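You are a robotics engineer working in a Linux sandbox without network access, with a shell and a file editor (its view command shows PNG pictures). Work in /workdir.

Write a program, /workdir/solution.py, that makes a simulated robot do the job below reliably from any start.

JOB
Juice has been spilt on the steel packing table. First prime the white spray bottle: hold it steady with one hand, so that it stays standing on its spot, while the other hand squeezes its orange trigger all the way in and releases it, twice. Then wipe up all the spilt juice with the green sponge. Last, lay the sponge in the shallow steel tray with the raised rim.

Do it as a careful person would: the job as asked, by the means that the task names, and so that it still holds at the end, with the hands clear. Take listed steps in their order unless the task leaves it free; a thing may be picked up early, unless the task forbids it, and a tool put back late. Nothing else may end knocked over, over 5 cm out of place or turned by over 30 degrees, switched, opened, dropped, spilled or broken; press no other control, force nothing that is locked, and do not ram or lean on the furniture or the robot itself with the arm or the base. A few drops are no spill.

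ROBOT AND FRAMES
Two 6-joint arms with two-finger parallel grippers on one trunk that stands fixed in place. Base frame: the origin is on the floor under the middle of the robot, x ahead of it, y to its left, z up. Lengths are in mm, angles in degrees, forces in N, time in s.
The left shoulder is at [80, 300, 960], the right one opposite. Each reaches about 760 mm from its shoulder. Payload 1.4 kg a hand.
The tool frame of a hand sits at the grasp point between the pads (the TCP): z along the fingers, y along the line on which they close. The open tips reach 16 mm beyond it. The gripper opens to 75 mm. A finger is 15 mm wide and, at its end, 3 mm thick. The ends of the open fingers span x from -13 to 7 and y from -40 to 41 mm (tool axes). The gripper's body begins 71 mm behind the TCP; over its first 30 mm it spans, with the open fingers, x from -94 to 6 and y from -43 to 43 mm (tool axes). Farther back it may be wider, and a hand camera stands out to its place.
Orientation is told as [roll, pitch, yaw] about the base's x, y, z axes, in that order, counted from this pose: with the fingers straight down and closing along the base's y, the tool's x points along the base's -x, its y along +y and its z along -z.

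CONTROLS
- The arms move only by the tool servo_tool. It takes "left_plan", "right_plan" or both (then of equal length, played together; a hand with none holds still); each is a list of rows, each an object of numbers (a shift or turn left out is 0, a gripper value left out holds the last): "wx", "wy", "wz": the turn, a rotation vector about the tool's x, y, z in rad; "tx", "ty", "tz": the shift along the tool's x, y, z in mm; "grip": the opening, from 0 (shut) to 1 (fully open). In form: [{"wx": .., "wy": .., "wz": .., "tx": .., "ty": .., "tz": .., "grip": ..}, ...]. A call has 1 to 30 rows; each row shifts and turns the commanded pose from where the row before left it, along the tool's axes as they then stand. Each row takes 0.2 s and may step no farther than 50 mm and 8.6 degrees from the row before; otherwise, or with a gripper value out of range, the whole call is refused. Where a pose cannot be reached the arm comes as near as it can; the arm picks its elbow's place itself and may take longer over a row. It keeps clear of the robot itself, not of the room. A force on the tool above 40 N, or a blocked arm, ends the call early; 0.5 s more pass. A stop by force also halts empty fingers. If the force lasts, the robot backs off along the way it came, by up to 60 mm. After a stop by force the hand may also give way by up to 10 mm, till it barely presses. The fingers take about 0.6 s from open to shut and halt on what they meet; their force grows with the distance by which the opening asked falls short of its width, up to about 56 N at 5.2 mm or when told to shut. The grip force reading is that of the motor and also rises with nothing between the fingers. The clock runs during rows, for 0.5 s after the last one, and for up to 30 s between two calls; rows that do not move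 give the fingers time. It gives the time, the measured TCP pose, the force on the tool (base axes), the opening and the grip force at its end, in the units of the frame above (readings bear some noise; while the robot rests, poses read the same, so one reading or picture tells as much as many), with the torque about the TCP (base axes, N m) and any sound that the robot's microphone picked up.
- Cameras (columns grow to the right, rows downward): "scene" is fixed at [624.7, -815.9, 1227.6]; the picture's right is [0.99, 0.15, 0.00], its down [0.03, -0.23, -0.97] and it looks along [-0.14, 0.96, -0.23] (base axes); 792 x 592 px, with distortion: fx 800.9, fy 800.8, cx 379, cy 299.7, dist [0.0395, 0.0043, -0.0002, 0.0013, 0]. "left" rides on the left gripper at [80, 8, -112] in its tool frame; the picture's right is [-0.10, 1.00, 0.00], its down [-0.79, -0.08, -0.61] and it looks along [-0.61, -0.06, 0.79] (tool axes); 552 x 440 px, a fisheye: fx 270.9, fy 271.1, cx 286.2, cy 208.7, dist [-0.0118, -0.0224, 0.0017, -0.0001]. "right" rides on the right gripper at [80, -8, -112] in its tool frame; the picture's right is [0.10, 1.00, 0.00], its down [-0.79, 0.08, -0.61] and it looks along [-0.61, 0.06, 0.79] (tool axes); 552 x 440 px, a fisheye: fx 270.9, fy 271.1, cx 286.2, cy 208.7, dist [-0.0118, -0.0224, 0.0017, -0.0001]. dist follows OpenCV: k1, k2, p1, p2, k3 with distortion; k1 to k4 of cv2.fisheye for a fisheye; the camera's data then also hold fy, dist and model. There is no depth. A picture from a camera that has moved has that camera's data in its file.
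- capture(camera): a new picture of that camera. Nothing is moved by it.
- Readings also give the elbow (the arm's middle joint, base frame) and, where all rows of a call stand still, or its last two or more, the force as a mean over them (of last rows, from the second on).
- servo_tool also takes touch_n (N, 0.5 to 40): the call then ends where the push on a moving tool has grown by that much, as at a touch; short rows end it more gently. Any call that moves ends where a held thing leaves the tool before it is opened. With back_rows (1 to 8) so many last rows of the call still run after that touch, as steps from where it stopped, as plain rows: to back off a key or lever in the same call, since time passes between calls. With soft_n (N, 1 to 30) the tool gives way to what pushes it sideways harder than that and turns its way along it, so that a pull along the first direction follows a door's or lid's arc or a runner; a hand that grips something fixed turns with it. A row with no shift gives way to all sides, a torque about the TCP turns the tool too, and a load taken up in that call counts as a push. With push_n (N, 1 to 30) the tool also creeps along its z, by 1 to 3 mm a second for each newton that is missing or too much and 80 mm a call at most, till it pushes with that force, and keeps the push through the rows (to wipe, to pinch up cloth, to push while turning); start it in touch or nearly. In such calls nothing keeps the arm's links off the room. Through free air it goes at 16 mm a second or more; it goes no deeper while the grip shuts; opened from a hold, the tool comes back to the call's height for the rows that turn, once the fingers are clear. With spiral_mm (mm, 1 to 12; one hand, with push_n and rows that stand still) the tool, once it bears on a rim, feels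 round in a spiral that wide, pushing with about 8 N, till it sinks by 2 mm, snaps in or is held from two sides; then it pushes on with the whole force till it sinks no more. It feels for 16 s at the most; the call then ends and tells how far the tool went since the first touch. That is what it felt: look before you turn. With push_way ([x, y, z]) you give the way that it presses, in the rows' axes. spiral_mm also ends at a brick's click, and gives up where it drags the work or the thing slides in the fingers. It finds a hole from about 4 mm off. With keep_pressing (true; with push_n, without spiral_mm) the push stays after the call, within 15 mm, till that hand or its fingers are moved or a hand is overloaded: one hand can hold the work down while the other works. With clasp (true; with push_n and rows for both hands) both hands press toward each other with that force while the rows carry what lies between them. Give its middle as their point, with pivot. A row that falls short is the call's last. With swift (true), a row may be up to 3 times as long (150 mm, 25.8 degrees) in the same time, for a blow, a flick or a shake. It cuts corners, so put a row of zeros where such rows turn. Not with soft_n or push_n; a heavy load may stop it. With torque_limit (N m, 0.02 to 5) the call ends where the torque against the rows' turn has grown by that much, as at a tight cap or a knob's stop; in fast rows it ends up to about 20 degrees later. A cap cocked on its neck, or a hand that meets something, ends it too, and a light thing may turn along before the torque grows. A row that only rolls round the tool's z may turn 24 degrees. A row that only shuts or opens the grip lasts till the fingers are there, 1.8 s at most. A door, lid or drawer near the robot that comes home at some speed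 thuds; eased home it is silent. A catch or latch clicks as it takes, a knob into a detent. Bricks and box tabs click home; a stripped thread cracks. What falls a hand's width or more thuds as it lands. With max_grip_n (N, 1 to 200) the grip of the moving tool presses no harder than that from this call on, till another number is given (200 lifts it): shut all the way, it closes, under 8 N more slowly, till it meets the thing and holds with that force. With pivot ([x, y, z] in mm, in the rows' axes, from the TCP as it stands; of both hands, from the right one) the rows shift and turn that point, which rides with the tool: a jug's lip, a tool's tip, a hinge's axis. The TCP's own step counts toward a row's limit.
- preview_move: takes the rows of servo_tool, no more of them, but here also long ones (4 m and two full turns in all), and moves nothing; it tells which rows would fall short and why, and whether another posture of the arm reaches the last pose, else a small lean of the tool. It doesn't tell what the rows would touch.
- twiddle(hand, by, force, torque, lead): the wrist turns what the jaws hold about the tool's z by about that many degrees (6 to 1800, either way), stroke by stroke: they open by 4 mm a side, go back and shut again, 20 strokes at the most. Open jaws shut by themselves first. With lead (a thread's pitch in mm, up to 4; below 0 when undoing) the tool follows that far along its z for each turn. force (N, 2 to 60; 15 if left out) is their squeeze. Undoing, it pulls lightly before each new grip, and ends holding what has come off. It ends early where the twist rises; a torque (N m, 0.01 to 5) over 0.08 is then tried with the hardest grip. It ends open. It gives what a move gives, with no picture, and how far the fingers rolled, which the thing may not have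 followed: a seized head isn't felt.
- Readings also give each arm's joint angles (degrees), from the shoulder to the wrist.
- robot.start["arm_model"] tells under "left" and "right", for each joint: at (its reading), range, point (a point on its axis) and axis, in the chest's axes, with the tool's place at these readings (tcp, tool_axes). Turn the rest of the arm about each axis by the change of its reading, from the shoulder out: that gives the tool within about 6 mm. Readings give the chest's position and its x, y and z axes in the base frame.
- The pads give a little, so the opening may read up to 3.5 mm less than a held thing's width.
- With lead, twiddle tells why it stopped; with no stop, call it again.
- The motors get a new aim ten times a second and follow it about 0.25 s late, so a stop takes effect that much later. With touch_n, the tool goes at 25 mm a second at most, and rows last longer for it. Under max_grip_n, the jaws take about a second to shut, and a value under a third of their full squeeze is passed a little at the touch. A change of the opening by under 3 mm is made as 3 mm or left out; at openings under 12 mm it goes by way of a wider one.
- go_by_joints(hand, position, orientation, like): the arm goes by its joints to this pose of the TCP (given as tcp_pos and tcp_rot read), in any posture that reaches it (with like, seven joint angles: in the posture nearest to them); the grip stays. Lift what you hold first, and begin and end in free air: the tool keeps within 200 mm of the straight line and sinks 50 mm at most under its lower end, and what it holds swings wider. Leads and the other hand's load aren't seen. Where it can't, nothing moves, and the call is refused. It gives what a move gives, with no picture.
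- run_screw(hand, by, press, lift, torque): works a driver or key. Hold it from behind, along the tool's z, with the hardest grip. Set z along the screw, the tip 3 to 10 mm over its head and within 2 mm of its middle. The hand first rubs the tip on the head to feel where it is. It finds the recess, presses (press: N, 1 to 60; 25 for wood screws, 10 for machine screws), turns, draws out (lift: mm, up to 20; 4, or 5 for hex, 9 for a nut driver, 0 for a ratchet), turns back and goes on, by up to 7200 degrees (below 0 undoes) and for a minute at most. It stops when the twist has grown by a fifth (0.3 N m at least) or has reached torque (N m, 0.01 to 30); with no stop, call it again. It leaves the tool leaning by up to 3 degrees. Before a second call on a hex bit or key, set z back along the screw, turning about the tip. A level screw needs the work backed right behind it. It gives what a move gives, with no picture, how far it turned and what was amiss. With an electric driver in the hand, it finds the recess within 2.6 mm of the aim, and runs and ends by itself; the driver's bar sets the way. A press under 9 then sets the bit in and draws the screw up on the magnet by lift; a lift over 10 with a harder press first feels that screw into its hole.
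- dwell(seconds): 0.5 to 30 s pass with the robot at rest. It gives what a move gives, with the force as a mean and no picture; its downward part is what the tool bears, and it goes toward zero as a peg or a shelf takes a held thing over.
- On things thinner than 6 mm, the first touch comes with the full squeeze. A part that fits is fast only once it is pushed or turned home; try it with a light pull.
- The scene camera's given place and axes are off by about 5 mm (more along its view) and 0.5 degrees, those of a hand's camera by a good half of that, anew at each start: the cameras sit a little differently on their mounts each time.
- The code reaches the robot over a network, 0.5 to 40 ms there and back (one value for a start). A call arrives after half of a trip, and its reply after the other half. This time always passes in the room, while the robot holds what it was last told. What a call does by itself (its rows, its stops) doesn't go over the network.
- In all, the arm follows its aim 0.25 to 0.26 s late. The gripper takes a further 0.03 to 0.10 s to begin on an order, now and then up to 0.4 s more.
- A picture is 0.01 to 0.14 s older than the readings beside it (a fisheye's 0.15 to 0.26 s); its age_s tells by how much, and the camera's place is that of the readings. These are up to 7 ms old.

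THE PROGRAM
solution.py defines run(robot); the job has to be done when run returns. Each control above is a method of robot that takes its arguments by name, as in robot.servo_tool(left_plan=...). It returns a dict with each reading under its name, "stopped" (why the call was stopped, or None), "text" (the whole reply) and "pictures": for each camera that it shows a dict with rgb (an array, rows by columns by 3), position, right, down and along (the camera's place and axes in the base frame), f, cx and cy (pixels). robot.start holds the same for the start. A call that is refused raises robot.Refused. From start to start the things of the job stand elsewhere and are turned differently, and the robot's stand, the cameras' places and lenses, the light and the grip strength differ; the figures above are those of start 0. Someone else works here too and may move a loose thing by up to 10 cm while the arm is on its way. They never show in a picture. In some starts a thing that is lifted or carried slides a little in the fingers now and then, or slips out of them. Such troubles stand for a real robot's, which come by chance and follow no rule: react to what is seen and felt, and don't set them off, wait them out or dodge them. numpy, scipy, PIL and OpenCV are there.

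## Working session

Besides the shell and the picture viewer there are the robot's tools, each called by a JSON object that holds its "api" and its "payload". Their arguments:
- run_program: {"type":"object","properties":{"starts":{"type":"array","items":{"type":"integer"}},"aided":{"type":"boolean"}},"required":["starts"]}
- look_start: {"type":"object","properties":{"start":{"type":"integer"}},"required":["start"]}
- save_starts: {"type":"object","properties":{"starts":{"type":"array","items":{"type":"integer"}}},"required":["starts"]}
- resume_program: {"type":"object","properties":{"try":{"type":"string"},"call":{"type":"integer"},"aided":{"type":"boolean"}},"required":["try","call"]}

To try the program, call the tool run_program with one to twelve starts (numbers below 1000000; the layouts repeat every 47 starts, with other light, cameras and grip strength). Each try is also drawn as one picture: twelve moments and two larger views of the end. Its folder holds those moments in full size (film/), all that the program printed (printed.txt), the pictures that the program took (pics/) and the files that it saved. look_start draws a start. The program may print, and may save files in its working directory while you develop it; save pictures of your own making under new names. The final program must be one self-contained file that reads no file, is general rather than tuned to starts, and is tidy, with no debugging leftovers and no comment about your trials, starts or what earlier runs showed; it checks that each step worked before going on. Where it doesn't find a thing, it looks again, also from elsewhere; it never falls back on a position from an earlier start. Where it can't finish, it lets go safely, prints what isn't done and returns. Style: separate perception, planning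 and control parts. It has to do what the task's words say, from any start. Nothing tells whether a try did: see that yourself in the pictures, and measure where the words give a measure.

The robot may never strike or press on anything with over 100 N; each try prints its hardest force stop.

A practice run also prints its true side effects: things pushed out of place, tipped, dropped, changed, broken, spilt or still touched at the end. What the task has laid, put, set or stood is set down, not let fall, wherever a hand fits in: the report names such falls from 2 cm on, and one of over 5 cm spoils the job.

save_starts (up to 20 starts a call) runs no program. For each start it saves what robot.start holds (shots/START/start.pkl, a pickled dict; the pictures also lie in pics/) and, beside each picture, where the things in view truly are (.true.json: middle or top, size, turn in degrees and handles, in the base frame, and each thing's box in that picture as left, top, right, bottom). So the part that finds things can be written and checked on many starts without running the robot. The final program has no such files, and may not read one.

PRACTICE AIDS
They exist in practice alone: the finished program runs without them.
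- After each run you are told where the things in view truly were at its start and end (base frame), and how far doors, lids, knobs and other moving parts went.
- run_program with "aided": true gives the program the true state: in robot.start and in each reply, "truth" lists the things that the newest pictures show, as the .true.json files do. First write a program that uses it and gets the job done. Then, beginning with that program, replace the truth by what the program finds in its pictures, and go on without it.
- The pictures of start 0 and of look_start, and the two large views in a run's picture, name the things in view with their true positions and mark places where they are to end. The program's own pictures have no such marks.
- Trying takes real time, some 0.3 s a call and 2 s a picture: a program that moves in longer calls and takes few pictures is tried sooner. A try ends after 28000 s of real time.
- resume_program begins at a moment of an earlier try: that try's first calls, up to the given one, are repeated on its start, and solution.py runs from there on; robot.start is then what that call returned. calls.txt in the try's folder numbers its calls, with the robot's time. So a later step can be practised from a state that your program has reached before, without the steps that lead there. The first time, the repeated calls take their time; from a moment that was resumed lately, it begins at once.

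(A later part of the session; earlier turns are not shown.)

{"api": "run_program", "payload": {"starts": [335,336,337,338,339,340,341,342,343,344,345,346], "aided": false}}

```text
start 335: the program ran to its end; ended at 357 s after 241 calls; force stops 0; side effects: none; picture: runs/029_start335/film.png
truly, at the start (base frame, mm): spray bottle middle [635.0, 149.0, 1035.0], turned -172.0 degrees; third spray bottle trigger middle [672.0, 154.0, 1125.0], turned to -0.0 degrees (shut 0.0, open 20.0); sponge middle [480.0, 130.0, 915.0]; shallow steel tray middle [533.0, -191.0, 911.0], turned 164.0 degrees; label scale print button middle [594.0, -488.0, 919.0], slid to -0.0 (shut 0.0, open 3.0); label scale tare button middle [594.0, -522.0, 919.0], slid to -0.0 (shut 0.0, open 3.0); label scale middle [704.0, -430.0, 909.0], turned -90.0 degrees; label scale pan middle [728.0, -430.0, 929.0], slid to 0.2 (shut 0.0, open 9.0)
truly, at the end (base frame, mm): spray bottle middle [633.0, 148.0, 1035.0], turned -173.0 degrees; third spray bottle trigger middle [669.0, 152.0, 1125.0], turned to -0.0 degrees (shut 0.0, open 20.0); sponge middle [537.0, -190.0, 919.0]; shallow steel tray middle [533.0, -191.0, 911.0], turned 164.0 degrees; label scale print button middle [594.0, -488.0, 919.0], slid to -0.0 (shut 0.0, open 3.0); bag sealer bar middle [763.0, 23.0, 1019.0], turned to 22.0 degrees (shut 0.0, open 22.0); label scale tare button middle [594.0, -522.0, 919.0], slid to -0.0 (shut 0.0, open 3.0)
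truly, parts that move: third spray bottle trigger turns from 0 (shut) to 20 (open) degrees: -0 at the start, -0 to 20 on the way, -0 at the end; label scale print button slides from 0 (shut) to 3 (open) mm: -0 at the start, -0 to -0 on the way, -0 at the end; label scale tare button slides from 0 (shut) to 3 (open) mm: -0 at the start, -0 to -0 on the way, -0 at the end; label scale pan slides from 0 (shut) to 9 (open) mm: 0.2 at the start, 0.2 to 0.2 on the way, 0.2 at the end; bag sealer bar turns from 0 (shut) to 22 (open) degrees: 22 at the start, 22 to 22 on the way, 22 at the end; stopcock turns from 90 (shut) to 0 (open) degrees: 0 at the start, 0 to 0 on the way, 0 at the end
The two hands cannot both get at the bottle as it stands; for the priming it is moved by 0 mm and turned by 30 degrees.
Done.
cpu 74.6 calls 242

start 336: the program ran to its end; ended at 262 s after 170 calls; force stops 0; side effects: none; picture: runs/029_start336/film.png
truly, at the start (base frame, mm): spray bottle middle [620.0, 99.0, 1035.0], turned 178.0 degrees; third spray bottle trigger middle [657.0, 98.0, 1125.0], turned to -0.0 degrees (shut 0.0, open 20.0); sponge middle [430.0, 130.0, 915.0]; shallow steel tray middle [542.0, -216.0, 911.0], turned -176.0 degrees; label scale print button middle [517.0, -513.0, 919.0], slid to -0.0 (shut 0.0, open 3.0); label scale tare button middle [517.0, -547.0, 919.0], slid to -0.0 (shut 0.0, open 3.0); label scale middle [627.0, -455.0, 909.0], turned -90.0 degrees; label scale pan middle [651.0, -455.0, 929.0], slid to 0.2 (shut 0.0, open 9.0); bag sealer bar middle [713.0, 23.0, 1019.0], turned to 22.0 degrees (shut 0.0, open 22.0)
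truly, at the end (base frame, mm): spray bottle middle [629.0, 97.0, 1035.0], turned -178.0 degrees; third spray bottle trigger middle [666.0, 99.0, 1125.0], turned to -0.0 degrees (shut 0.0, open 20.0); sponge middle [550.0, -219.0, 919.0]; shallow steel tray middle [542.0, -216.0, 911.0], turned -176.0 degrees; bag sealer bar middle [713.0, 23.0, 1019.0], turned to 22.0 degrees (shut 0.0, open 22.0); label scale print button middle [517.0, -513.0, 919.0], slid to -0.0 (shut 0.0, open 3.0); label scale middle [627.0, -455.0, 909.0], turned -90.0 degrees; label scale tare button middle [517.0, -547.0, 919.0], slid to -0.0 (shut 0.0, open 3.0); label scale pan middle [651.0, -455.0, 929.0], slid to 0.2 (shut 0.0, open 9.0)
truly, parts that move: third spray bottle trigger turns from 0 (shut) to 20 (open) degrees: -0 at the start, -0 to 20 on the way, -0 at the end; label scale print button slides from 0 (shut) to 3 (open) mm: -0 at the start, -0 to -0 on the way, -0 at the end; label scale tare button slides from 0 (shut) to 3 (open) mm: -0 at the start, -0 to -0 on the way, -0 at the end; label scale pan slides from 0 (shut) to 9 (open) mm: 0.2 at the start, 0.2 to 0.2 on the way, 0.2 at the end; bag sealer bar turns from 0 (shut) to 22 (open) degrees: 22 at the start, 22 to 22 on the way, 22 at the end; stopcock turns from 90 (shut) to 0 (open) degrees: 0 at the start, 0 to 0 on the way, 0 at the end
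Done.
cpu 57.6 calls 171

start 337: the program ran to its end; ended at 352 s after 244 calls; force stops 0; side effects: none; picture: runs/029_start337/film.png
truly, at the start (base frame, mm): spray bottle middle [657.0, 173.0, 1035.0], turned -54.0 degrees; third spray bottle trigger middle [635.0, 203.0, 1125.0], turned to -0.0 degrees (shut 0.0, open 20.0); sponge middle [430.0, 180.0, 915.0]; shallow steel tray middle [509.0, -166.0, 911.0], turned 0.0 degrees; label scale print button middle [545.0, -438.0, 919.0], slid to -0.0 (shut 0.0, open 3.0); label scale tare button middle [545.0, -472.0, 919.0], slid to -0.0 (shut 0.0, open 3.0); label scale middle [655.0, -380.0, 909.0], turned -90.0 degrees; label scale pan middle [679.0, -380.0, 929.0], slid to 0.2 (shut 0.0, open 9.0); rye loaf middle [488.0, -650.0, 937.0], turned 20.0 degrees
truly, at the end (base frame, mm): spray bottle middle [655.0, 172.0, 1035.0], turned -56.0 degrees; third spray bottle trigger middle [635.0, 202.0, 1125.0], turned to -0.0 degrees (shut 0.0, open 20.0); sponge middle [510.0, -166.0, 919.0]; shallow steel tray middle [509.0, -166.0, 911.0], turned 0.0 degrees; bag sealer bar middle [713.0, 73.0, 1019.0], turned to 22.0 degrees (shut 0.0, open 22.0); label scale print button middle [545.0, -438.0, 919.0], slid to -0.0 (shut 0.0, open 3.0); label scale tare button middle [545.0, -472.0, 919.0], slid to -0.0 (shut 0.0, open 3.0); label scale middle [655.0, -380.0, 909.0], turned -90.0 degrees; label scale pan middle [679.0, -380.0, 929.0], slid to 0.2 (shut 0.0, open 9.0)
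truly, parts that move: third spray bottle trigger turns from 0 (shut) to 20 (open) degrees: -0 at the start, -0 to 20 on the way, -0 at the end; label scale print button slides from 0 (shut) to 3 (open) mm: -0 at the start, -0 to -0 on the way, -0 at the end; label scale tare button slides from 0 (shut) to 3 (open) mm: -0 at the start, -0 to -0 on the way, -0 at the end; label scale pan slides from 0 (shut) to 9 (open) mm: 0.2 at the start, 0.2 to 0.2 on the way, 0.2 at the end; bag sealer bar turns from 0 (shut) to 22 (open) degrees: 22 at the start, 22 to 22 on the way, 22 at the end; stopcock turns from 90 (shut) to 0 (open) degrees: 0 at the start, 0 to 0 on the way, 0 at the end
priming the bottle: the bottle is not where it was
Done.
cpu 69.5 calls 245

start 338: the program ran to its end; ended at 388 s after 259 calls; force stops 0; side effects: none; picture: runs/029_start338/film.png
truly, at the start (base frame, mm): spray bottle middle [738.0, 58.0, 1035.0], turned 9.0 degrees; third spray bottle trigger middle [701.0, 52.0, 1125.0], turned to -0.0 degrees (shut 0.0, open 20.0); sponge middle [530.0, 80.0, 915.0]; shallow steel tray middle [586.0, -220.0, 911.0], turned -180.0 degrees; label scale print button middle [651.0, -538.0, 919.0], slid to -0.0 (shut 0.0, open 3.0); label scale tare button middle [651.0, -572.0, 919.0], slid to -0.0 (shut 0.0, open 3.0); label scale middle [761.0, -480.0, 909.0], turned -90.0 degrees; label scale pan middle [785.0, -480.0, 929.0], slid to 0.2 (shut 0.0, open 9.0)
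truly, at the end (base frame, mm): spray bottle middle [736.0, 53.0, 1035.0], turned 17.0 degrees; third spray bottle trigger middle [701.0, 42.0, 1125.0], turned to -0.0 degrees (shut 0.0, open 20.0); sponge middle [585.0, -215.0, 919.0]; shallow steel tray middle [586.0, -220.0, 911.0], turned 180.0 degrees
truly, parts that move: third spray bottle trigger turns from 0 (shut) to 20 (open) degrees: -0 at the start, -0 to 20 on the way, -0 at the end; label scale print button slides from 0 (shut) to 3 (open) mm: -0 at the start, -0 to -0 on the way, -0 at the end; label scale tare button slides from 0 (shut) to 3 (open) mm: -0 at the start, -0 to -0 on the way, -0 at the end; label scale pan slides from 0 (shut) to 9 (open) mm: 0.2 at the start, 0.2 to 0.2 on the way, 0.2 at the end; bag sealer bar turns from 0 (shut) to 22 (open) degrees: 22 at the start, 22 to 22 on the way, 22 at the end; stopcock turns from 90 (shut) to 0 (open) degrees: 0 at the start, 0 to 0 on the way, 0 at the end
The two hands cannot both get at the bottle as it stands; for the priming it is moved by 0 mm and turned by 30 degrees.
Done.
cpu 80.0 calls 260

start 339: the program ran to its end; ended at 268 s after 165 calls; force stops 0; side effects: none; picture: runs/029_start339/film.png
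truly, at the start (base frame, mm): spray bottle middle [627.0, 173.0, 1035.0], turned -145.0 degrees; third spray bottle trigger middle [657.0, 194.0, 1125.0], turned to -0.0 degrees (shut 0.0, open 20.0); sponge middle [430.0, 180.0, 915.0]; shallow steel tray middle [515.0, -171.0, 911.0], turned -179.0 degrees; label scale print button middle [490.0, -438.0, 919.0], slid to -0.0 (shut 0.0, open 3.0); label scale tare button middle [490.0, -472.0, 919.0], slid to -0.0 (shut 0.0, open 3.0); label scale middle [600.0, -380.0, 909.0], turned -90.0 degrees; label scale pan middle [624.0, -380.0, 929.0], slid to 0.2 (shut 0.0, open 9.0); rye loaf middle [433.0, -650.0, 937.0], turned 20.0 degrees
truly, at the end (base frame, mm): spray bottle middle [627.0, 174.0, 1035.0], turned -145.0 degrees; third spray bottle trigger middle [657.0, 195.0, 1125.0], turned to -0.0 degrees (shut 0.0, open 20.0); sponge middle [516.0, -171.0, 919.0]; shallow steel tray middle [515.0, -171.0, 911.0], turned -179.0 degrees; label scale print button middle [490.0, -438.0, 919.0], slid to -0.0 (shut 0.0, open 3.0); label scale tare button middle [490.0, -472.0, 919.0], slid to -0.0 (shut 0.0, open 3.0); label scale middle [600.0, -380.0, 909.0], turned -90.0 degrees; bag sealer bar middle [713.0, 73.0, 1019.0], turned to 22.0 degrees (shut 0.0, open 22.0); label scale pan middle [624.0, -380.0, 929.0], slid to 0.2 (shut 0.0, open 9.0)
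truly, parts that move: third spray bottle trigger turns from 0 (shut) to 20 (open) degrees: -0 at the start, -0 to 20 on the way, -0 at the end; label scale print button slides from 0 (shut) to 3 (open) mm: -0 at the start, -0 to -0 on the way, -0 at the end; label scale tare button slides from 0 (shut) to 3 (open) mm: -0 at the start, -0 to -0 on the way, -0 at the end; label scale pan slides from 0 (shut) to 9 (open) mm: 0.2 at the start, 0.2 to 0.2 on the way, 0.2 at the end; bag sealer bar turns from 0 (shut) to 22 (open) degrees: 22 at the start, 22 to 22 on the way, 22 at the end; stopcock turns from 90 (shut) to 0 (open) degrees: 0 at the start, 0 to 0 on the way, 0 at the end
Done.
cpu 56.4 calls 166

start 340: the program ran to its end; ended at 365 s after 247 calls; force stops 0; side effects: none; picture: runs/029_start340/film.png
truly, at the start (base frame, mm): spray bottle middle [633.0, 159.0, 1035.0], turned 77.0 degrees; third spray bottle trigger middle [625.0, 123.0, 1125.0], turned to -0.0 degrees (shut 0.0, open 20.0); sponge middle [480.0, 130.0, 915.0]; shallow steel tray middle [493.0, -218.0, 911.0], turned -95.0 degrees; label scale print button middle [567.0, -518.0, 919.0], slid to -0.0 (shut 0.0, open 3.0); label scale tare button middle [567.0, -552.0, 919.0], slid to -0.0 (shut 0.0, open 3.0); label scale middle [677.0, -460.0, 909.0], turned -90.0 degrees; label scale pan middle [701.0, -460.0, 929.0], slid to 0.2 (shut 0.0, open 9.0)
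truly, at the end (base frame, mm): spray bottle middle [629.0, 155.0, 1035.0], turned 78.0 degrees; third spray bottle trigger middle [622.0, 119.0, 1125.0], turned to -0.0 degrees (shut 0.0, open 20.0); sponge middle [504.0, -211.0, 919.0]; shallow steel tray middle [493.0, -218.0, 911.0], turned -95.0 degrees; label scale print button middle [567.0, -518.0, 919.0], slid to -0.0 (shut 0.0, open 3.0); bag sealer bar middle [763.0, 23.0, 1019.0], turned to 22.0 degrees (shut 0.0, open 22.0)
truly, parts that move: third spray bottle trigger turns from 0 (shut) to 20 (open) degrees: -0 at the start, -0 to 20 on the way, -0 at the end; label scale print button slides from 0 (shut) to 3 (open) mm: -0 at the start, -0 to -0 on the way, -0 at the end; label scale tare button slides from 0 (shut) to 3 (open) mm: -0 at the start, -0 to -0 on the way, -0 at the end; label scale pan slides from 0 (shut) to 9 (open) mm: 0.2 at the start, 0.2 to 0.2 on the way, 0.2 at the end; bag sealer bar turns from 0 (shut) to 22 (open) degrees: 22 at the start, 22 to 22 on the way, 22 at the end; stopcock turns from 90 (shut) to 0 (open) degrees: 0 at the start, 0 to 0 on the way, 0 at the end
The two hands cannot both get at the bottle as it stands; for the priming it is moved by 0 mm and turned by 45 degrees.
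Done.
cpu 75.4 calls 248

start 341: the program ran to its end; ended at 419 s after 295 calls; force stops 0; side effects: none; picture: runs/029_start341/film.png
truly, at the start (base frame, mm): spray bottle middle [707.0, 203.0, 1035.0], turned 157.0 degrees; third spray bottle trigger middle [741.0, 189.0, 1125.0], turned to -0.0 degrees (shut 0.0, open 20.0); sponge middle [380.0, 130.0, 915.0]; shallow steel tray middle [486.0, -195.0, 911.0], turned -21.0 degrees; label scale print button middle [513.0, -488.0, 919.0], slid to -0.0 (shut 0.0, open 3.0); label scale tare button middle [513.0, -522.0, 919.0], slid to -0.0 (shut 0.0, open 3.0); rye loaf middle [456.0, -700.0, 937.0], turned 20.0 degrees; label scale middle [623.0, -430.0, 909.0], turned -90.0 degrees; label scale pan middle [647.0, -430.0, 929.0], slid to 0.2 (shut 0.0, open 9.0)
truly, at the end (base frame, mm): spray bottle middle [709.0, 208.0, 1035.0], turned 148.0 degrees; third spray bottle trigger middle [740.0, 188.0, 1125.0], turned to -0.0 degrees (shut 0.0, open 20.0); sponge middle [488.0, -201.0, 919.0]; shallow steel tray middle [486.0, -195.0, 911.0], turned -21.0 degrees; bag sealer bar middle [663.0, 23.0, 1019.0], turned to 22.0 degrees (shut 0.0, open 22.0); label scale print button middle [513.0, -488.0, 919.0], slid to -0.0 (shut 0.0, open 3.0); label scale middle [623.0, -430.0, 909.0], turned -90.0 degrees; label scale pan middle [647.0, -430.0, 929.0], slid to 0.2 (shut 0.0, open 9.0); label scale tare button middle [513.0, -522.0, 919.0], slid to -0.0 (shut 0.0, open 3.0)
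truly, parts that move: third spray bottle trigger turns from 0 (shut) to 20 (open) degrees: -0 at the start, -0 to 20 on the way, -0 at the end; label scale print button slides from 0 (shut) to 3 (open) mm: -0 at the start, -0 to -0 on the way, -0 at the end; label scale tare button slides from 0 (shut) to 3 (open) mm: -0 at the start, -0 to -0 on the way, -0 at the end; label scale pan slides from 0 (shut) to 9 (open) mm: 0.2 at the start, 0.2 to 0.2 on the way, 0.2 at the end; bag sealer bar turns from 0 (shut) to 22 (open) degrees: 22 at the start, 22 to 22 on the way, 22 at the end; stopcock turns from 90 (shut) to 0 (open) degrees: 0 at the start, 0 to 0 on the way, 0 at the end
The two hands cannot both get at the bottle as it stands; for the priming it is moved by 80 mm and turned by 75 degrees.
Done.
cpu 89.4 calls 296

start 342: the program ran to its end; ended at 384 s after 275 calls; force stops 0; side effects: none; picture: runs/029_start342/film.png
truly, at the start (base frame, mm): spray bottle middle [667.0, 178.0, 1035.0], turned -84.0 degrees; third spray bottle trigger middle [663.0, 215.0, 1125.0], turned to -0.0 degrees (shut 0.0, open 20.0); sponge middle [530.0, 130.0, 915.0]; shallow steel tray middle [680.0, -205.0, 911.0], turned 3.0 degrees; label scale print button middle [662.0, -488.0, 919.0], slid to -0.0 (shut 0.0, open 3.0); label scale tare button middle [662.0, -522.0, 919.0], slid to -0.0 (shut 0.0, open 3.0); label scale middle [772.0, -430.0, 909.0], turned -90.0 degrees; label scale pan middle [796.0, -430.0, 929.0], slid to 0.2 (shut 0.0, open 9.0)
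truly, at the end (base frame, mm): spray bottle middle [661.0, 178.0, 1035.0], turned -85.0 degrees; third spray bottle trigger middle [658.0, 215.0, 1125.0], turned to -0.0 degrees (shut 0.0, open 20.0); sponge middle [670.0, -204.0, 919.0]; shallow steel tray middle [680.0, -205.0, 911.0], turned 3.0 degrees
truly, parts that move: third spray bottle trigger turns from 0 (shut) to 20 (open) degrees: -0 at the start, -0 to 20 on the way, -0 at the end; label scale print button slides from 0 (shut) to 3 (open) mm: -0 at the start, -0 to -0 on the way, -0 at the end; label scale tare button slides from 0 (shut) to 3 (open) mm: -0 at the start, -0 to -0 on the way, -0 at the end; label scale pan slides from 0 (shut) to 9 (open) mm: 0.2 at the start, 0.2 to 0.2 on the way, 0.2 at the end; bag sealer bar turns from 0 (shut) to 22 (open) degrees: 22 at the start, 22 to 22 on the way, 22 at the end; stopcock turns from 90 (shut) to 0 (open) degrees: 0 at the start, 0 to 0 on the way, 0 at the end
The two hands cannot both get at the bottle as it stands; for the priming it is moved by 0 mm and turned by 45 degrees.
Done.
cpu 71.4 calls 276

start 343: the program ran to its end; ended at 360 s after 253 calls; force stops 0; side effects: none; picture: runs/029_start343/film.png
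truly, at the start (base frame, mm): spray bottle middle [597.0, 176.0, 1035.0], turned 86.0 degrees; third spray bottle trigger middle [594.0, 139.0, 1125.0], turned to -0.0 degrees (shut 0.0, open 20.0); sponge middle [480.0, 180.0, 915.0]; shallow steel tray middle [543.0, -137.0, 911.0], turned -169.0 degrees; label scale print button middle [538.0, -438.0, 919.0], slid to -0.0 (shut 0.0, open 3.0); label scale tare button middle [538.0, -472.0, 919.0], slid to -0.0 (shut 0.0, open 3.0); label scale middle [648.0, -380.0, 909.0], turned -90.0 degrees; label scale pan middle [672.0, -380.0, 929.0], slid to 0.2 (shut 0.0, open 9.0); rye loaf middle [481.0, -650.0, 937.0], turned 20.0 degrees
truly, at the end (base frame, mm): spray bottle middle [594.0, 170.0, 1035.0], turned 88.0 degrees; third spray bottle trigger middle [593.0, 134.0, 1125.0], turned to -0.0 degrees (shut 0.0, open 20.0); sponge middle [542.0, -131.0, 919.0]; shallow steel tray middle [543.0, -137.0, 911.0], turned -169.0 degrees; label scale print button middle [538.0, -438.0, 919.0], slid to -0.0 (shut 0.0, open 3.0); label scale tare button middle [538.0, -472.0, 919.0], slid to -0.0 (shut 0.0, open 3.0); label scale middle [648.0, -380.0, 909.0], turned -90.0 degrees; label scale pan middle [672.0, -380.0, 929.0], slid to 0.2 (shut 0.0, open 9.0); bag sealer bar middle [763.0, 73.0, 1019.0], turned to 22.0 degrees (shut 0.0, open 22.0)
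truly, parts that move: third spray bottle trigger turns from 0 (shut) to 20 (open) degrees: -0 at the start, -0 to 20 on the way, -0 at the end; label scale print button slides from 0 (shut) to 3 (open) mm: -0 at the start, -0 to -0 on the way, -0 at the end; label scale tare button slides from 0 (shut) to 3 (open) mm: -0 at the start, -0 to -0 on the way, -0 at the end; label scale pan slides from 0 (shut) to 9 (open) mm: 0.2 at the start, 0.2 to 0.2 on the way, 0.2 at the end; bag sealer bar turns from 0 (shut) to 22 (open) degrees: 22 at the start, 22 to 22 on the way, 22 at the end
The two hands cannot both get at the bottle as it stands; for the priming it is moved by 0 mm and turned by 30 degrees.
Done.
cpu 76.3 calls 254

start 344: the program ran to its end; ended at 618 s after 441 calls; force stops 0; side effects: none; picture: runs/029_start344/film.png
truly, at the start (base frame, mm): spray bottle middle [820.0, 189.0, 1035.0], turned 11.0 degrees; third spray bottle trigger middle [784.0, 182.0, 1125.0], turned to -0.0 degrees (shut 0.0, open 20.0); sponge middle [480.0, 130.0, 915.0]; shallow steel tray middle [612.0, -196.0, 911.0], turned 87.0 degrees; label scale print button middle [601.0, -488.0, 919.0], slid to -0.0 (shut 0.0, open 3.0); label scale tare button middle [601.0, -522.0, 919.0], slid to -0.0 (shut 0.0, open 3.0); label scale middle [711.0, -430.0, 909.0], turned -90.0 degrees
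truly, at the end (base frame, mm): spray bottle middle [812.0, 176.0, 1037.0], turned 10.0 degrees; third spray bottle trigger middle [781.0, 170.0, 1129.0], turned to -0.0 degrees (shut 0.0, open 20.0); sponge middle [610.0, -193.0, 919.0]; shallow steel tray middle [612.0, -196.0, 911.0], turned 86.0 degrees; label scale print button middle [601.0, -488.0, 919.0], slid to -0.0 (shut 0.0, open 3.0); bag sealer bar middle [763.0, 23.0, 1019.0], turned to 22.0 degrees (shut 0.0, open 22.0)
truly, parts that move: third spray bottle trigger turns from 0 (shut) to 20 (open) degrees: -0 at the start, -0 to 20 on the way, -0 at the end; label scale print button slides from 0 (shut) to 3 (open) mm: -0 at the start, -0 to -0 on the way, -0 at the end; label scale tare button slides from 0 (shut) to 3 (open) mm: -0 at the start, -0 to -0 on the way, -0 at the end; bag sealer bar turns from 0 (shut) to 22 (open) degrees: 22 at the start, 22 to 22 on the way, 22 at the end; stopcock turns from 90 (shut) to 0 (open) degrees: 0 at the start, 0 to 0 on the way, 0 at the end; label scale pan slides from 0 (shut) to 9 (open) mm: 0.2 at the start, 0.2 to 0.2 on the way, 0.2 at the end
The two hands cannot both get at the bottle as it stands; for the priming it is moved by 167 mm and turned by 60 degrees.
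leaving the bottle on its spot: the bottle has slid in the fingers
Done.
cpu 129.8 calls 442

start 345: the program ran to its end; ended at 279 s after 185 calls; force stops 0; side effects: none; picture: runs/029_start345/film.png
truly, at the start (base frame, mm): spray bottle middle [623.0, 99.0, 1035.0], turned 161.0 degrees; third spray bottle trigger middle [658.0, 87.0, 1125.0], turned to -0.0 degrees (shut 0.0, open 20.0); sponge middle [480.0, 130.0, 915.0]; shallow steel tray middle [633.0, -199.0, 911.0], turned -168.0 degrees; label scale print button middle [593.0, -488.0, 919.0], slid to -0.0 (shut 0.0, open 3.0); label scale tare button middle [593.0, -522.0, 919.0], slid to -0.0 (shut 0.0, open 3.0); label scale middle [703.0, -430.0, 909.0], turned -90.0 degrees; label scale pan middle [727.0, -430.0, 929.0], slid to 0.2 (shut 0.0, open 9.0)
truly, at the end (base frame, mm): spray bottle middle [623.0, 98.0, 1035.0], turned 161.0 degrees; third spray bottle trigger middle [657.0, 86.0, 1125.0], turned to -0.0 degrees (shut 0.0, open 20.0); sponge middle [639.0, -199.0, 919.0]; shallow steel tray middle [633.0, -199.0, 911.0], turned -168.0 degrees; label scale print button middle [593.0, -488.0, 919.0], slid to -0.0 (shut 0.0, open 3.0); bag sealer bar middle [763.0, 23.0, 1019.0], turned to 22.0 degrees (shut 0.0, open 22.0)
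truly, parts that move: third spray bottle trigger turns from 0 (shut) to 20 (open) degrees: -0 at the start, -0 to 20 on the way, -0 at the end; label scale print button slides from 0 (shut) to 3 (open) mm: -0 at the start, -0 to -0 on the way, -0 at the end; label scale tare button slides from 0 (shut) to 3 (open) mm: -0 at the start, -0 to -0 on the way, -0 at the end; label scale pan slides from 0 (shut) to 9 (open) mm: 0.2 at the start, 0.2 to 0.2 on the way, 0.2 at the end; bag sealer bar turns from 0 (shut) to 22 (open) degrees: 22 at the start, 22 to 22 on the way, 22 at the end; stopcock turns from 90 (shut) to 0 (open) degrees: 0 at the start, 0 to 0 on the way, 0 at the end
Done.
cpu 56.6 calls 186

start 346: the program ran to its end; ended at 304 s after 193 calls; force stops 0; side effects: none; picture: runs/029_start346/film.png
truly, at the start (base frame, mm): spray bottle middle [694.0, 50.0, 1035.0], turned -72.0 degrees; third spray bottle trigger middle [683.0, 85.0, 1125.0], turned to -0.0 degrees (shut 0.0, open 20.0); sponge middle [480.0, 80.0, 915.0]; shallow steel tray middle [613.0, -250.0, 911.0], turned 162.0 degrees; label scale print button middle [584.0, -538.0, 919.0], slid to -0.0 (shut 0.0, open 3.0); label scale tare button middle [584.0, -572.0, 919.0], slid to -0.0 (shut 0.0, open 3.0); label scale middle [694.0, -480.0, 909.0], turned -90.0 degrees
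truly, at the end (base frame, mm): spray bottle middle [696.0, 44.0, 1035.0], turned -81.0 degrees; third spray bottle trigger middle [690.0, 80.0, 1125.0], turned to -0.0 degrees (shut 0.0, open 20.0); sponge middle [606.0, -239.0, 919.0]; shallow steel tray middle [613.0, -250.0, 911.0], turned 162.0 degrees; bag sealer bar middle [763.0, -27.0, 1019.0], turned to 22.0 degrees (shut 0.0, open 22.0)
truly, parts that move: third spray bottle trigger turns from 0 (shut) to 20 (open) degrees: -0 at the start, -0 to 20 on the way, -0 at the end; label scale print button slides from 0 (shut) to 3 (open) mm: -0 at the start, -0 to -0 on the way, -0 at the end; label scale tare button slides from 0 (shut) to 3 (open) mm: -0 at the start, -0 to -0 on the way, -0 at the end; bag sealer bar turns from 0 (shut) to 22 (open) degrees: 22 at the start, 22 to 22 on the way, 22 at the end; stopcock turns from 90 (shut) to 0 (open) degrees: 0 at the start, 0 to 0 on the way, 0 at the end; label scale pan slides from 0 (shut) to 9 (open) mm: 0.2 at the start, 0.2 to 0.2 on the way, 0.2 at the end
priming the bottle: the hand has not closed on the bottle
Done.
cpu 71.4 calls 194
```

```bash
cd /workdir/dev; export OMP_NUM_THREADS=1 OPENBLAS_NUM_THREADS=1; grep -v "track " ../runs/029_start344/log.txt | sed -n '4,/sponge grasp/p' | cut -c1-130; echo; grep -v "track sealer" ../runs/029_start337/log.txt | sed -n '4,/sponge grasp/p' | cut -c1-130; echo;  grep -v "track sealer" ../runs/029_start346/log.txt | sed -n '4,32p' | cut -c1-130
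```

```text
6 9s spill 1332 [532. -58. 900.] [630.   8. 900.]
10 20s find bottle [0.74, 0.73]
12 28s find bottle [0.66]
12 28s plan 2.38 left az-180 dip12 r0 z256 | az-90 dip-16 r0 z202
12 28s carry left az175 dip-20 r0 z252 [-160.   -48.   -59.7]
37 67s hold 24.8 23.8 42.8
53 83s slide 0.0 14.34 [4.9, -0.1, -10.1]
58 89s slide 0.51 12.0 [3.7, -0.2, -9.4]
64 98s slide 2.53 11.92 [23.3, -1.6, -4.4]
67 102s slide 1.59 17.56 [11.9, 0.5, -6.4]
70 107s slide 2.01 17.0 [-16.2, -2.1, -11.3]
73 110s slide 2.39 16.22 [-4.8, -0.4, -10.2]
75 111s slide 2.38 18.0 [10.6, 0.7, -6.9]
77 112s slide 1.23 20.99 [9.3, 0.4, -7.8]
80 118s slide 2.16 22.49 [-7.6, -1.6, -9.2]
85 122s slide 2.29 23.24 [-8.9, -1.8, -10.3]
88 125s slide 1.96 21.4 [10.4, 1.6, -8.0]
90 126s slide 2.63 20.94 [15.5, 2.5, -7.1]
92 128s slide 2.5 20.73 [7.7, 1.0, -7.5]
94 130s slide 2.36 21.83 [7.5, 0.2, -7.0]
96 131s slide 2.5 18.33 [8.1, 1.0, -6.9]
104 148s find bottle [0.89, 0.75]
104 148s plan 2.47 left az-180 dip12 r0 z256 | az-90 dip-16 r0 z202
134 182s hold 24.8 24.1 16.8
137 189s squeeze az-90 dip-16 r0 z202
158 208s squeezed 64.4 52.5 39.1
165 215s servo stop right stopped in row 1 (right hand): the held thing left the tool; the commanded pose is now the measured one 
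167 218s squeezed 64.4 52.5 43.0
181 241s find bottle [0.89, 0.78]
181 241s astray 158.53 62.75
181 241s carry left az-180 dip-16 r0 z252 [158.2  50.8  54.5]
209 274s hold 24.8 23.8 43.4
220 285s slide 1.39 19.45 [0.1, -0.2, -10.9]
223 288s slide 1.63 22.44 [-6.3, -0.9, -8.3]
225 289s slide 2.52 24.36 [-8.4, -2.8, -8.2]
227 290s slide 0.96 23.11 [-3.8, -1.0, -8.4]
229 292s slide 1.2 21.45 [-6.8, -1.7, -9.9]
231 294s slide 0.93 23.4 [-2.2, -1.7, -8.7]
236 299s slide 9.51 18.46 [-1.5, 0.2, -10.7]
236 299s SETBACK leaving the bottle on its spot the bottle has slid in the fingers
244 317s find bottle [0.84, 0.77]
246 324s find bottle [0.73]
246 324s astray 113.76 48.61
246 324s carry left az175 dip-20 r0 z252 [113.5 -50.5  48.4]
272 353s hold 24.8 23.8 42.5
284 365s slide 1.08 16.14 [2.3, 0.1, -10.0]
287 369s slide 0.34 14.02 [6.8, 0.9, -6.1]
292 375s slide 0.47 17.98 [8.7, 0.0, -7.1]
297 381s slide 1.22 14.0 [-1.5, 0.6, -10.0]
303 386s slide 5.04 16.27 [8.8, 0.2, -7.5]
309 392s slide 5.07 14.68 [11.0, 1.1, -6.5]
313 396s slide 4.6 12.93 [-9.2, -0.3, -9.7]
316 402s slide 1.83 12.7 [3.9, -0.9, -8.5]
318 405s slide 1.56 19.15 [-6.1, 0.7, -9.2]
320 408s slide 3.76 19.4 [-10.1, 1.9, -10.2]
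328 418s slide 0.0 14.44 [14.7, -3.6, -6.4]
336 437s find bottle [0.79, 0.78]
338 445s find bottle [0.65]
338 445s astray 13.7 1.95
342 453s find sponge [1.0, 1.0]
342 453s tray 0.40607175 [ 604. -200.] 85.5
342 453s inspect [1568, 1454] [1.0, 1.0] 0
342 453s sponge grasp right [  0.7   0.   -0.7 -13.    0.   22.8]

6 9s spill 1323 [484.  -8. 900.] [582.  58. 900.]
10 19s find bottle [0.93, 0.84]
10 19s plan 6.17 left az-180 dip12 r0 z256 | az-90 dip-16 r6 z200
13 31s track bottle 0.87 252 [ 3.   1.5 -3.3  0.1 -0.  -1. ]
15 33s track bottle 0.83 239 [ 1.6  1.3 -3.6  0.  -0.   0.8]
17 35s track bottle 0.83 222 [-2.6  2.1 -4.3 -0.  -0.1  0.8]
19 36s track bottle 0.85 240 [-3.6  4.1 -1.7  0.1 -0.1  0.2]
25 42s track bottle 0.85 272 [-2.5 -1.1 -1.2  0.1 -0.1 -0.4]
31 47s track bottle 0.84 273 [ 0.5 -0.2 -1.5  0.1 -0.1 -0.2]
35 50s track bottle 0.85 266 [ 1.3 -1.1  0.5  0.1 -0.2 -0.1]
37 52s track bottle 0.86 258 [ 0.8 -0.8 -0.5  0.  -0.2  0.2]
39 55s hold 24.8 24.0 20.2
40 55s track bottle 0.92 216 [ 0.9 -0.6  0.3  0.1 -0.2 -0.4]
42 62s track bottle 0.82 185 [ 2.8 -0.6 14.5  0.3  0.  -0.9]
42 62s squeeze az-90 dip-16 r6 z200
43 62s track bottle 0.8 193 [ 1.8  1.5  2.5  0.2  0.  -1.1]
47 66s track bottle 0.83 210 [ 4.4 -0.5  4.3  0.1 -0.1 -0.7]
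51 70s track bottle 0.83 219 [ 4.   1.1  3.   0.3  0.  -0.5]
55 73s track bottle 0.79 219 [ 3.1  1.8  2.4  0.3 -0.  -0.2]
66 83s track bottle 0.86 170 [-6.4  6.7  7.   0.   0.   1.9]
66 83s find bottle [0.38]
66 83s SETBACK priming the bottle the bottle is not where it was
75 99s find bottle [0.91, 0.82]
75 99s plan 8.15 left az-180 dip0 r0 z255 | az-83 dip-16 r0 z201
78 109s track bottle 0.75 234 [ 2.8  1.9 -0.1  0.1 -0.  -0.5]
80 110s track bottle 0.71 233 [-2.4  1.9 -2.3 -0.1  0.   0.7]
82 112s track bottle 0.76 225 [-5.8  3.2 -3.7  0.   0.   1.4]
84 114s track bottle 0.8 234 [-5.4  4.5 -3.3 -0.1  0.1  0.9]
86 116s track bottle 0.84 258 [-2.2 -1.3 -1.3  0.1 -0.2 -1. ]
91 120s track bottle 0.86 242 [ 0.1  0.3 -0.5  0.1 -0.2 -1. ]
94 122s track bottle 0.86 239 [-0.6 -1.1 -0.6  0.  -0.  -0.3]
97 125s track bottle 0.89 234 [ 0.5 -1.4 -0.4 -0.1  0.1  0.2]
99 128s hold 24.8 23.9 20.5
100 128s track bottle 0.82 182 [ 0.1 -1.  -0.2  0.  -0.1  0.1]
102 134s track bottle 0.81 177 [ 5.2  4.   4.8 -0.1  0.1 -0.5]
102 134s squeeze az-83 dip-16 r0 z201
103 134s track bottle 0.82 182 [ 1.5  1.4  1.2 -0.1  0.  -0.5]
108 140s track bottle 0.84 188 [ 1.7  0.9  1.7 -0.1  0.  -1. ]
113 144s track bottle 0.82 195 [ 1.   1.4  2.3  0.   0.1 -0. ]
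116 146s track bottle 0.86 199 [ 1.8  1.3  2.  -0.1  0.   0.1]
125 154s track bottle 0.82 171 [-3.2  1.6  5.1 -0.2  0.1  0.1]
142 171s servo stop right stopped in row 1 (right hand): the held thing left the tool; the commanded pose is now the measured one 
143 172s servo stop right stopped in row 1 (right hand): the held thing left the tool; the commanded pose is now the measured one 
145 174s squeezed 64.9 53.0 39.4
149 178s track bottle 0.81 181 [-0.7 -1.9  1.7 -0.   0.   0.6]
154 184s servo stop right stopped in row 1 (right hand): the held thing left the tool; the commanded pose is now the measured one 
155 186s servo stop right stopped in row 1 (right hand): the held thing left the tool; the commanded pose is now the measured one 
156 187s squeezed 64.9 48.6 43.8
160 191s track bottle 0.79 162 [-2.6  0.4  3.7  0.  -0.1 -0.3]
170 211s find bottle [0.91, 0.81]
170 211s astray 4.11 1.74
174 220s find sponge [1.0, 0.96]
174 220s tray 0.42560622 [ 507.7 -164. ] -179.0
174 220s track bottle 0.83 83 [-2.1 -1.1 -0.6 -0.1 -0.  -0.5]
174 220s track bottle 0.97 61 [-0.9  1.  -0.7  0.  -0.   0.8]
174 220s inspect [1530, 1392] [1.0, 1.0] 0
174 220s sponge grasp left [ 0.5  0.  -0.8 -3.   0.  24.1]

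6 8s spill 1270 [ 530. -106.  900.] [626. -42. 900.]
10 19s find bottle [0.87, 0.81]
12 27s find bottle [0.77]
12 27s plan 7.32 left az-180 dip0 r0 z135 | az-83 dip-8 r12 z202
15 34s track bottle 0.85 273 [ 0.   4.7 -3.7  0.3 -0.2  0.1]
17 36s track bottle 0.79 376 [-5.9  6.7 -7.   0.3 -0.2  0.5]
19 38s track bottle 0.79 288 [-1.3  4.6 -6.6  0.1 -0.1 -0.4]
21 40s track bottle 0.8 267 [-0.4  4.6 -5.6  0.   0.2 -0.7]
23 42s track bottle 0.83 246 [-0.7 -1.  -4.3  0.   0.1 -0. ]
30 49s track bottle 0.91 214 [ 0.9 -0.4 -1.2 -0.1  0.1 -0.1]
32 50s track bottle 0.83 192 [ 1.1 -1.4 -0.3 -0.   0.   0.4]
36 53s track bottle 0.82 174 [ 0.8 -1.2 -0.   0.1  0.   0. ]
38 58s servo stop left stopped in row 2 (left hand): the held thing left the tool; the commanded pose is now the measured one []
38 58s SETBACK priming the bottle the hand has not closed on the bottle
44 68s find bottle [0.88, 0.87]
46 75s find bottle [0.78]
46 75s plan 9.09 left az-180 dip0 r0 z120 | az-83 dip-16 r12 z203
49 82s track bottle 0.79 299 [-2.3  4.1 -2.3  0.2 -0.2  0.5]
51 84s track bottle 0.82 330 [-0.3  3.6 -3.5  0.  -0.1 -0. ]
53 86s track bottle 0.89 268 [ 1.8  1.4 -2.6 -0.  -0.   0.2]
55 87s track bottle 0.75 254 [ 1.5  1.8 -1.2 -0.   0.2 -1.4]
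57 90s track bottle 0.87 222 [ 1.6 -3.4 -2.9  0.1  0.2 -1.2]
60 92s track bottle 0.89 190 [ 2.  -1.3 -0.7 -0.   0.   0.3]
62 94s track bottle 0.88 168 [ 1.7 -1.9  1.4  0.   0.1  0.1]
65 96s track bottle 0.85 160 [ 1.4 -1.5 -0.7 -0.   0.1 -0.3]
68 100s hold 48.05 49.1 19.9
69 100s track bottle 0.88 146 [ 1.3 -1.4  0.4 -0.  -0.   0. ]
71 106s track bottle 0.86 255 [ 0.5  2.1  4.5  0.4 -0.1 -0.1]
71 106s squeeze az-83 dip-16 r12 z203
```

View /workdir/runs/029_start344/film.png

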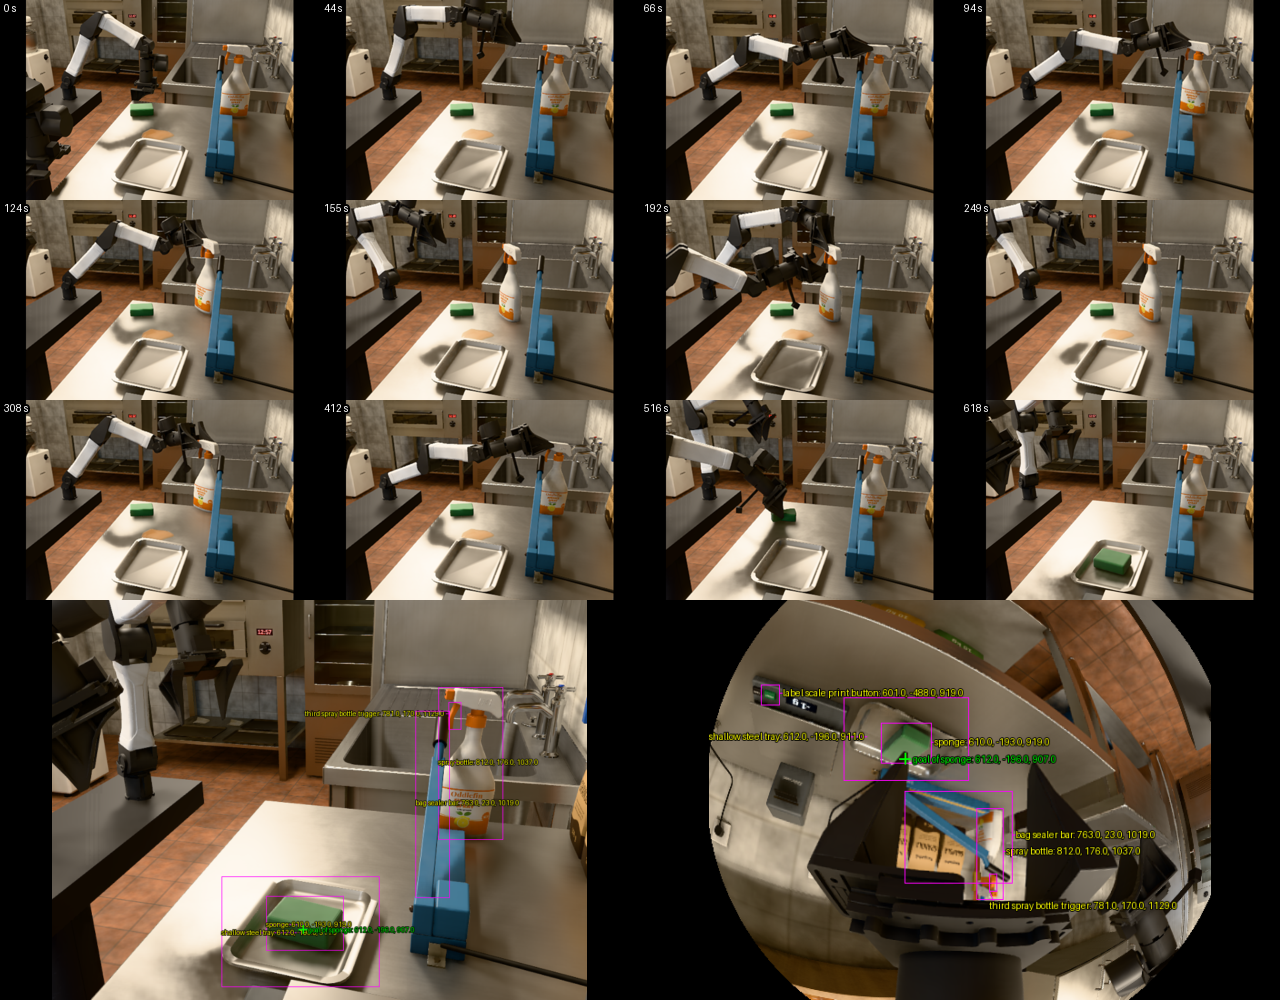

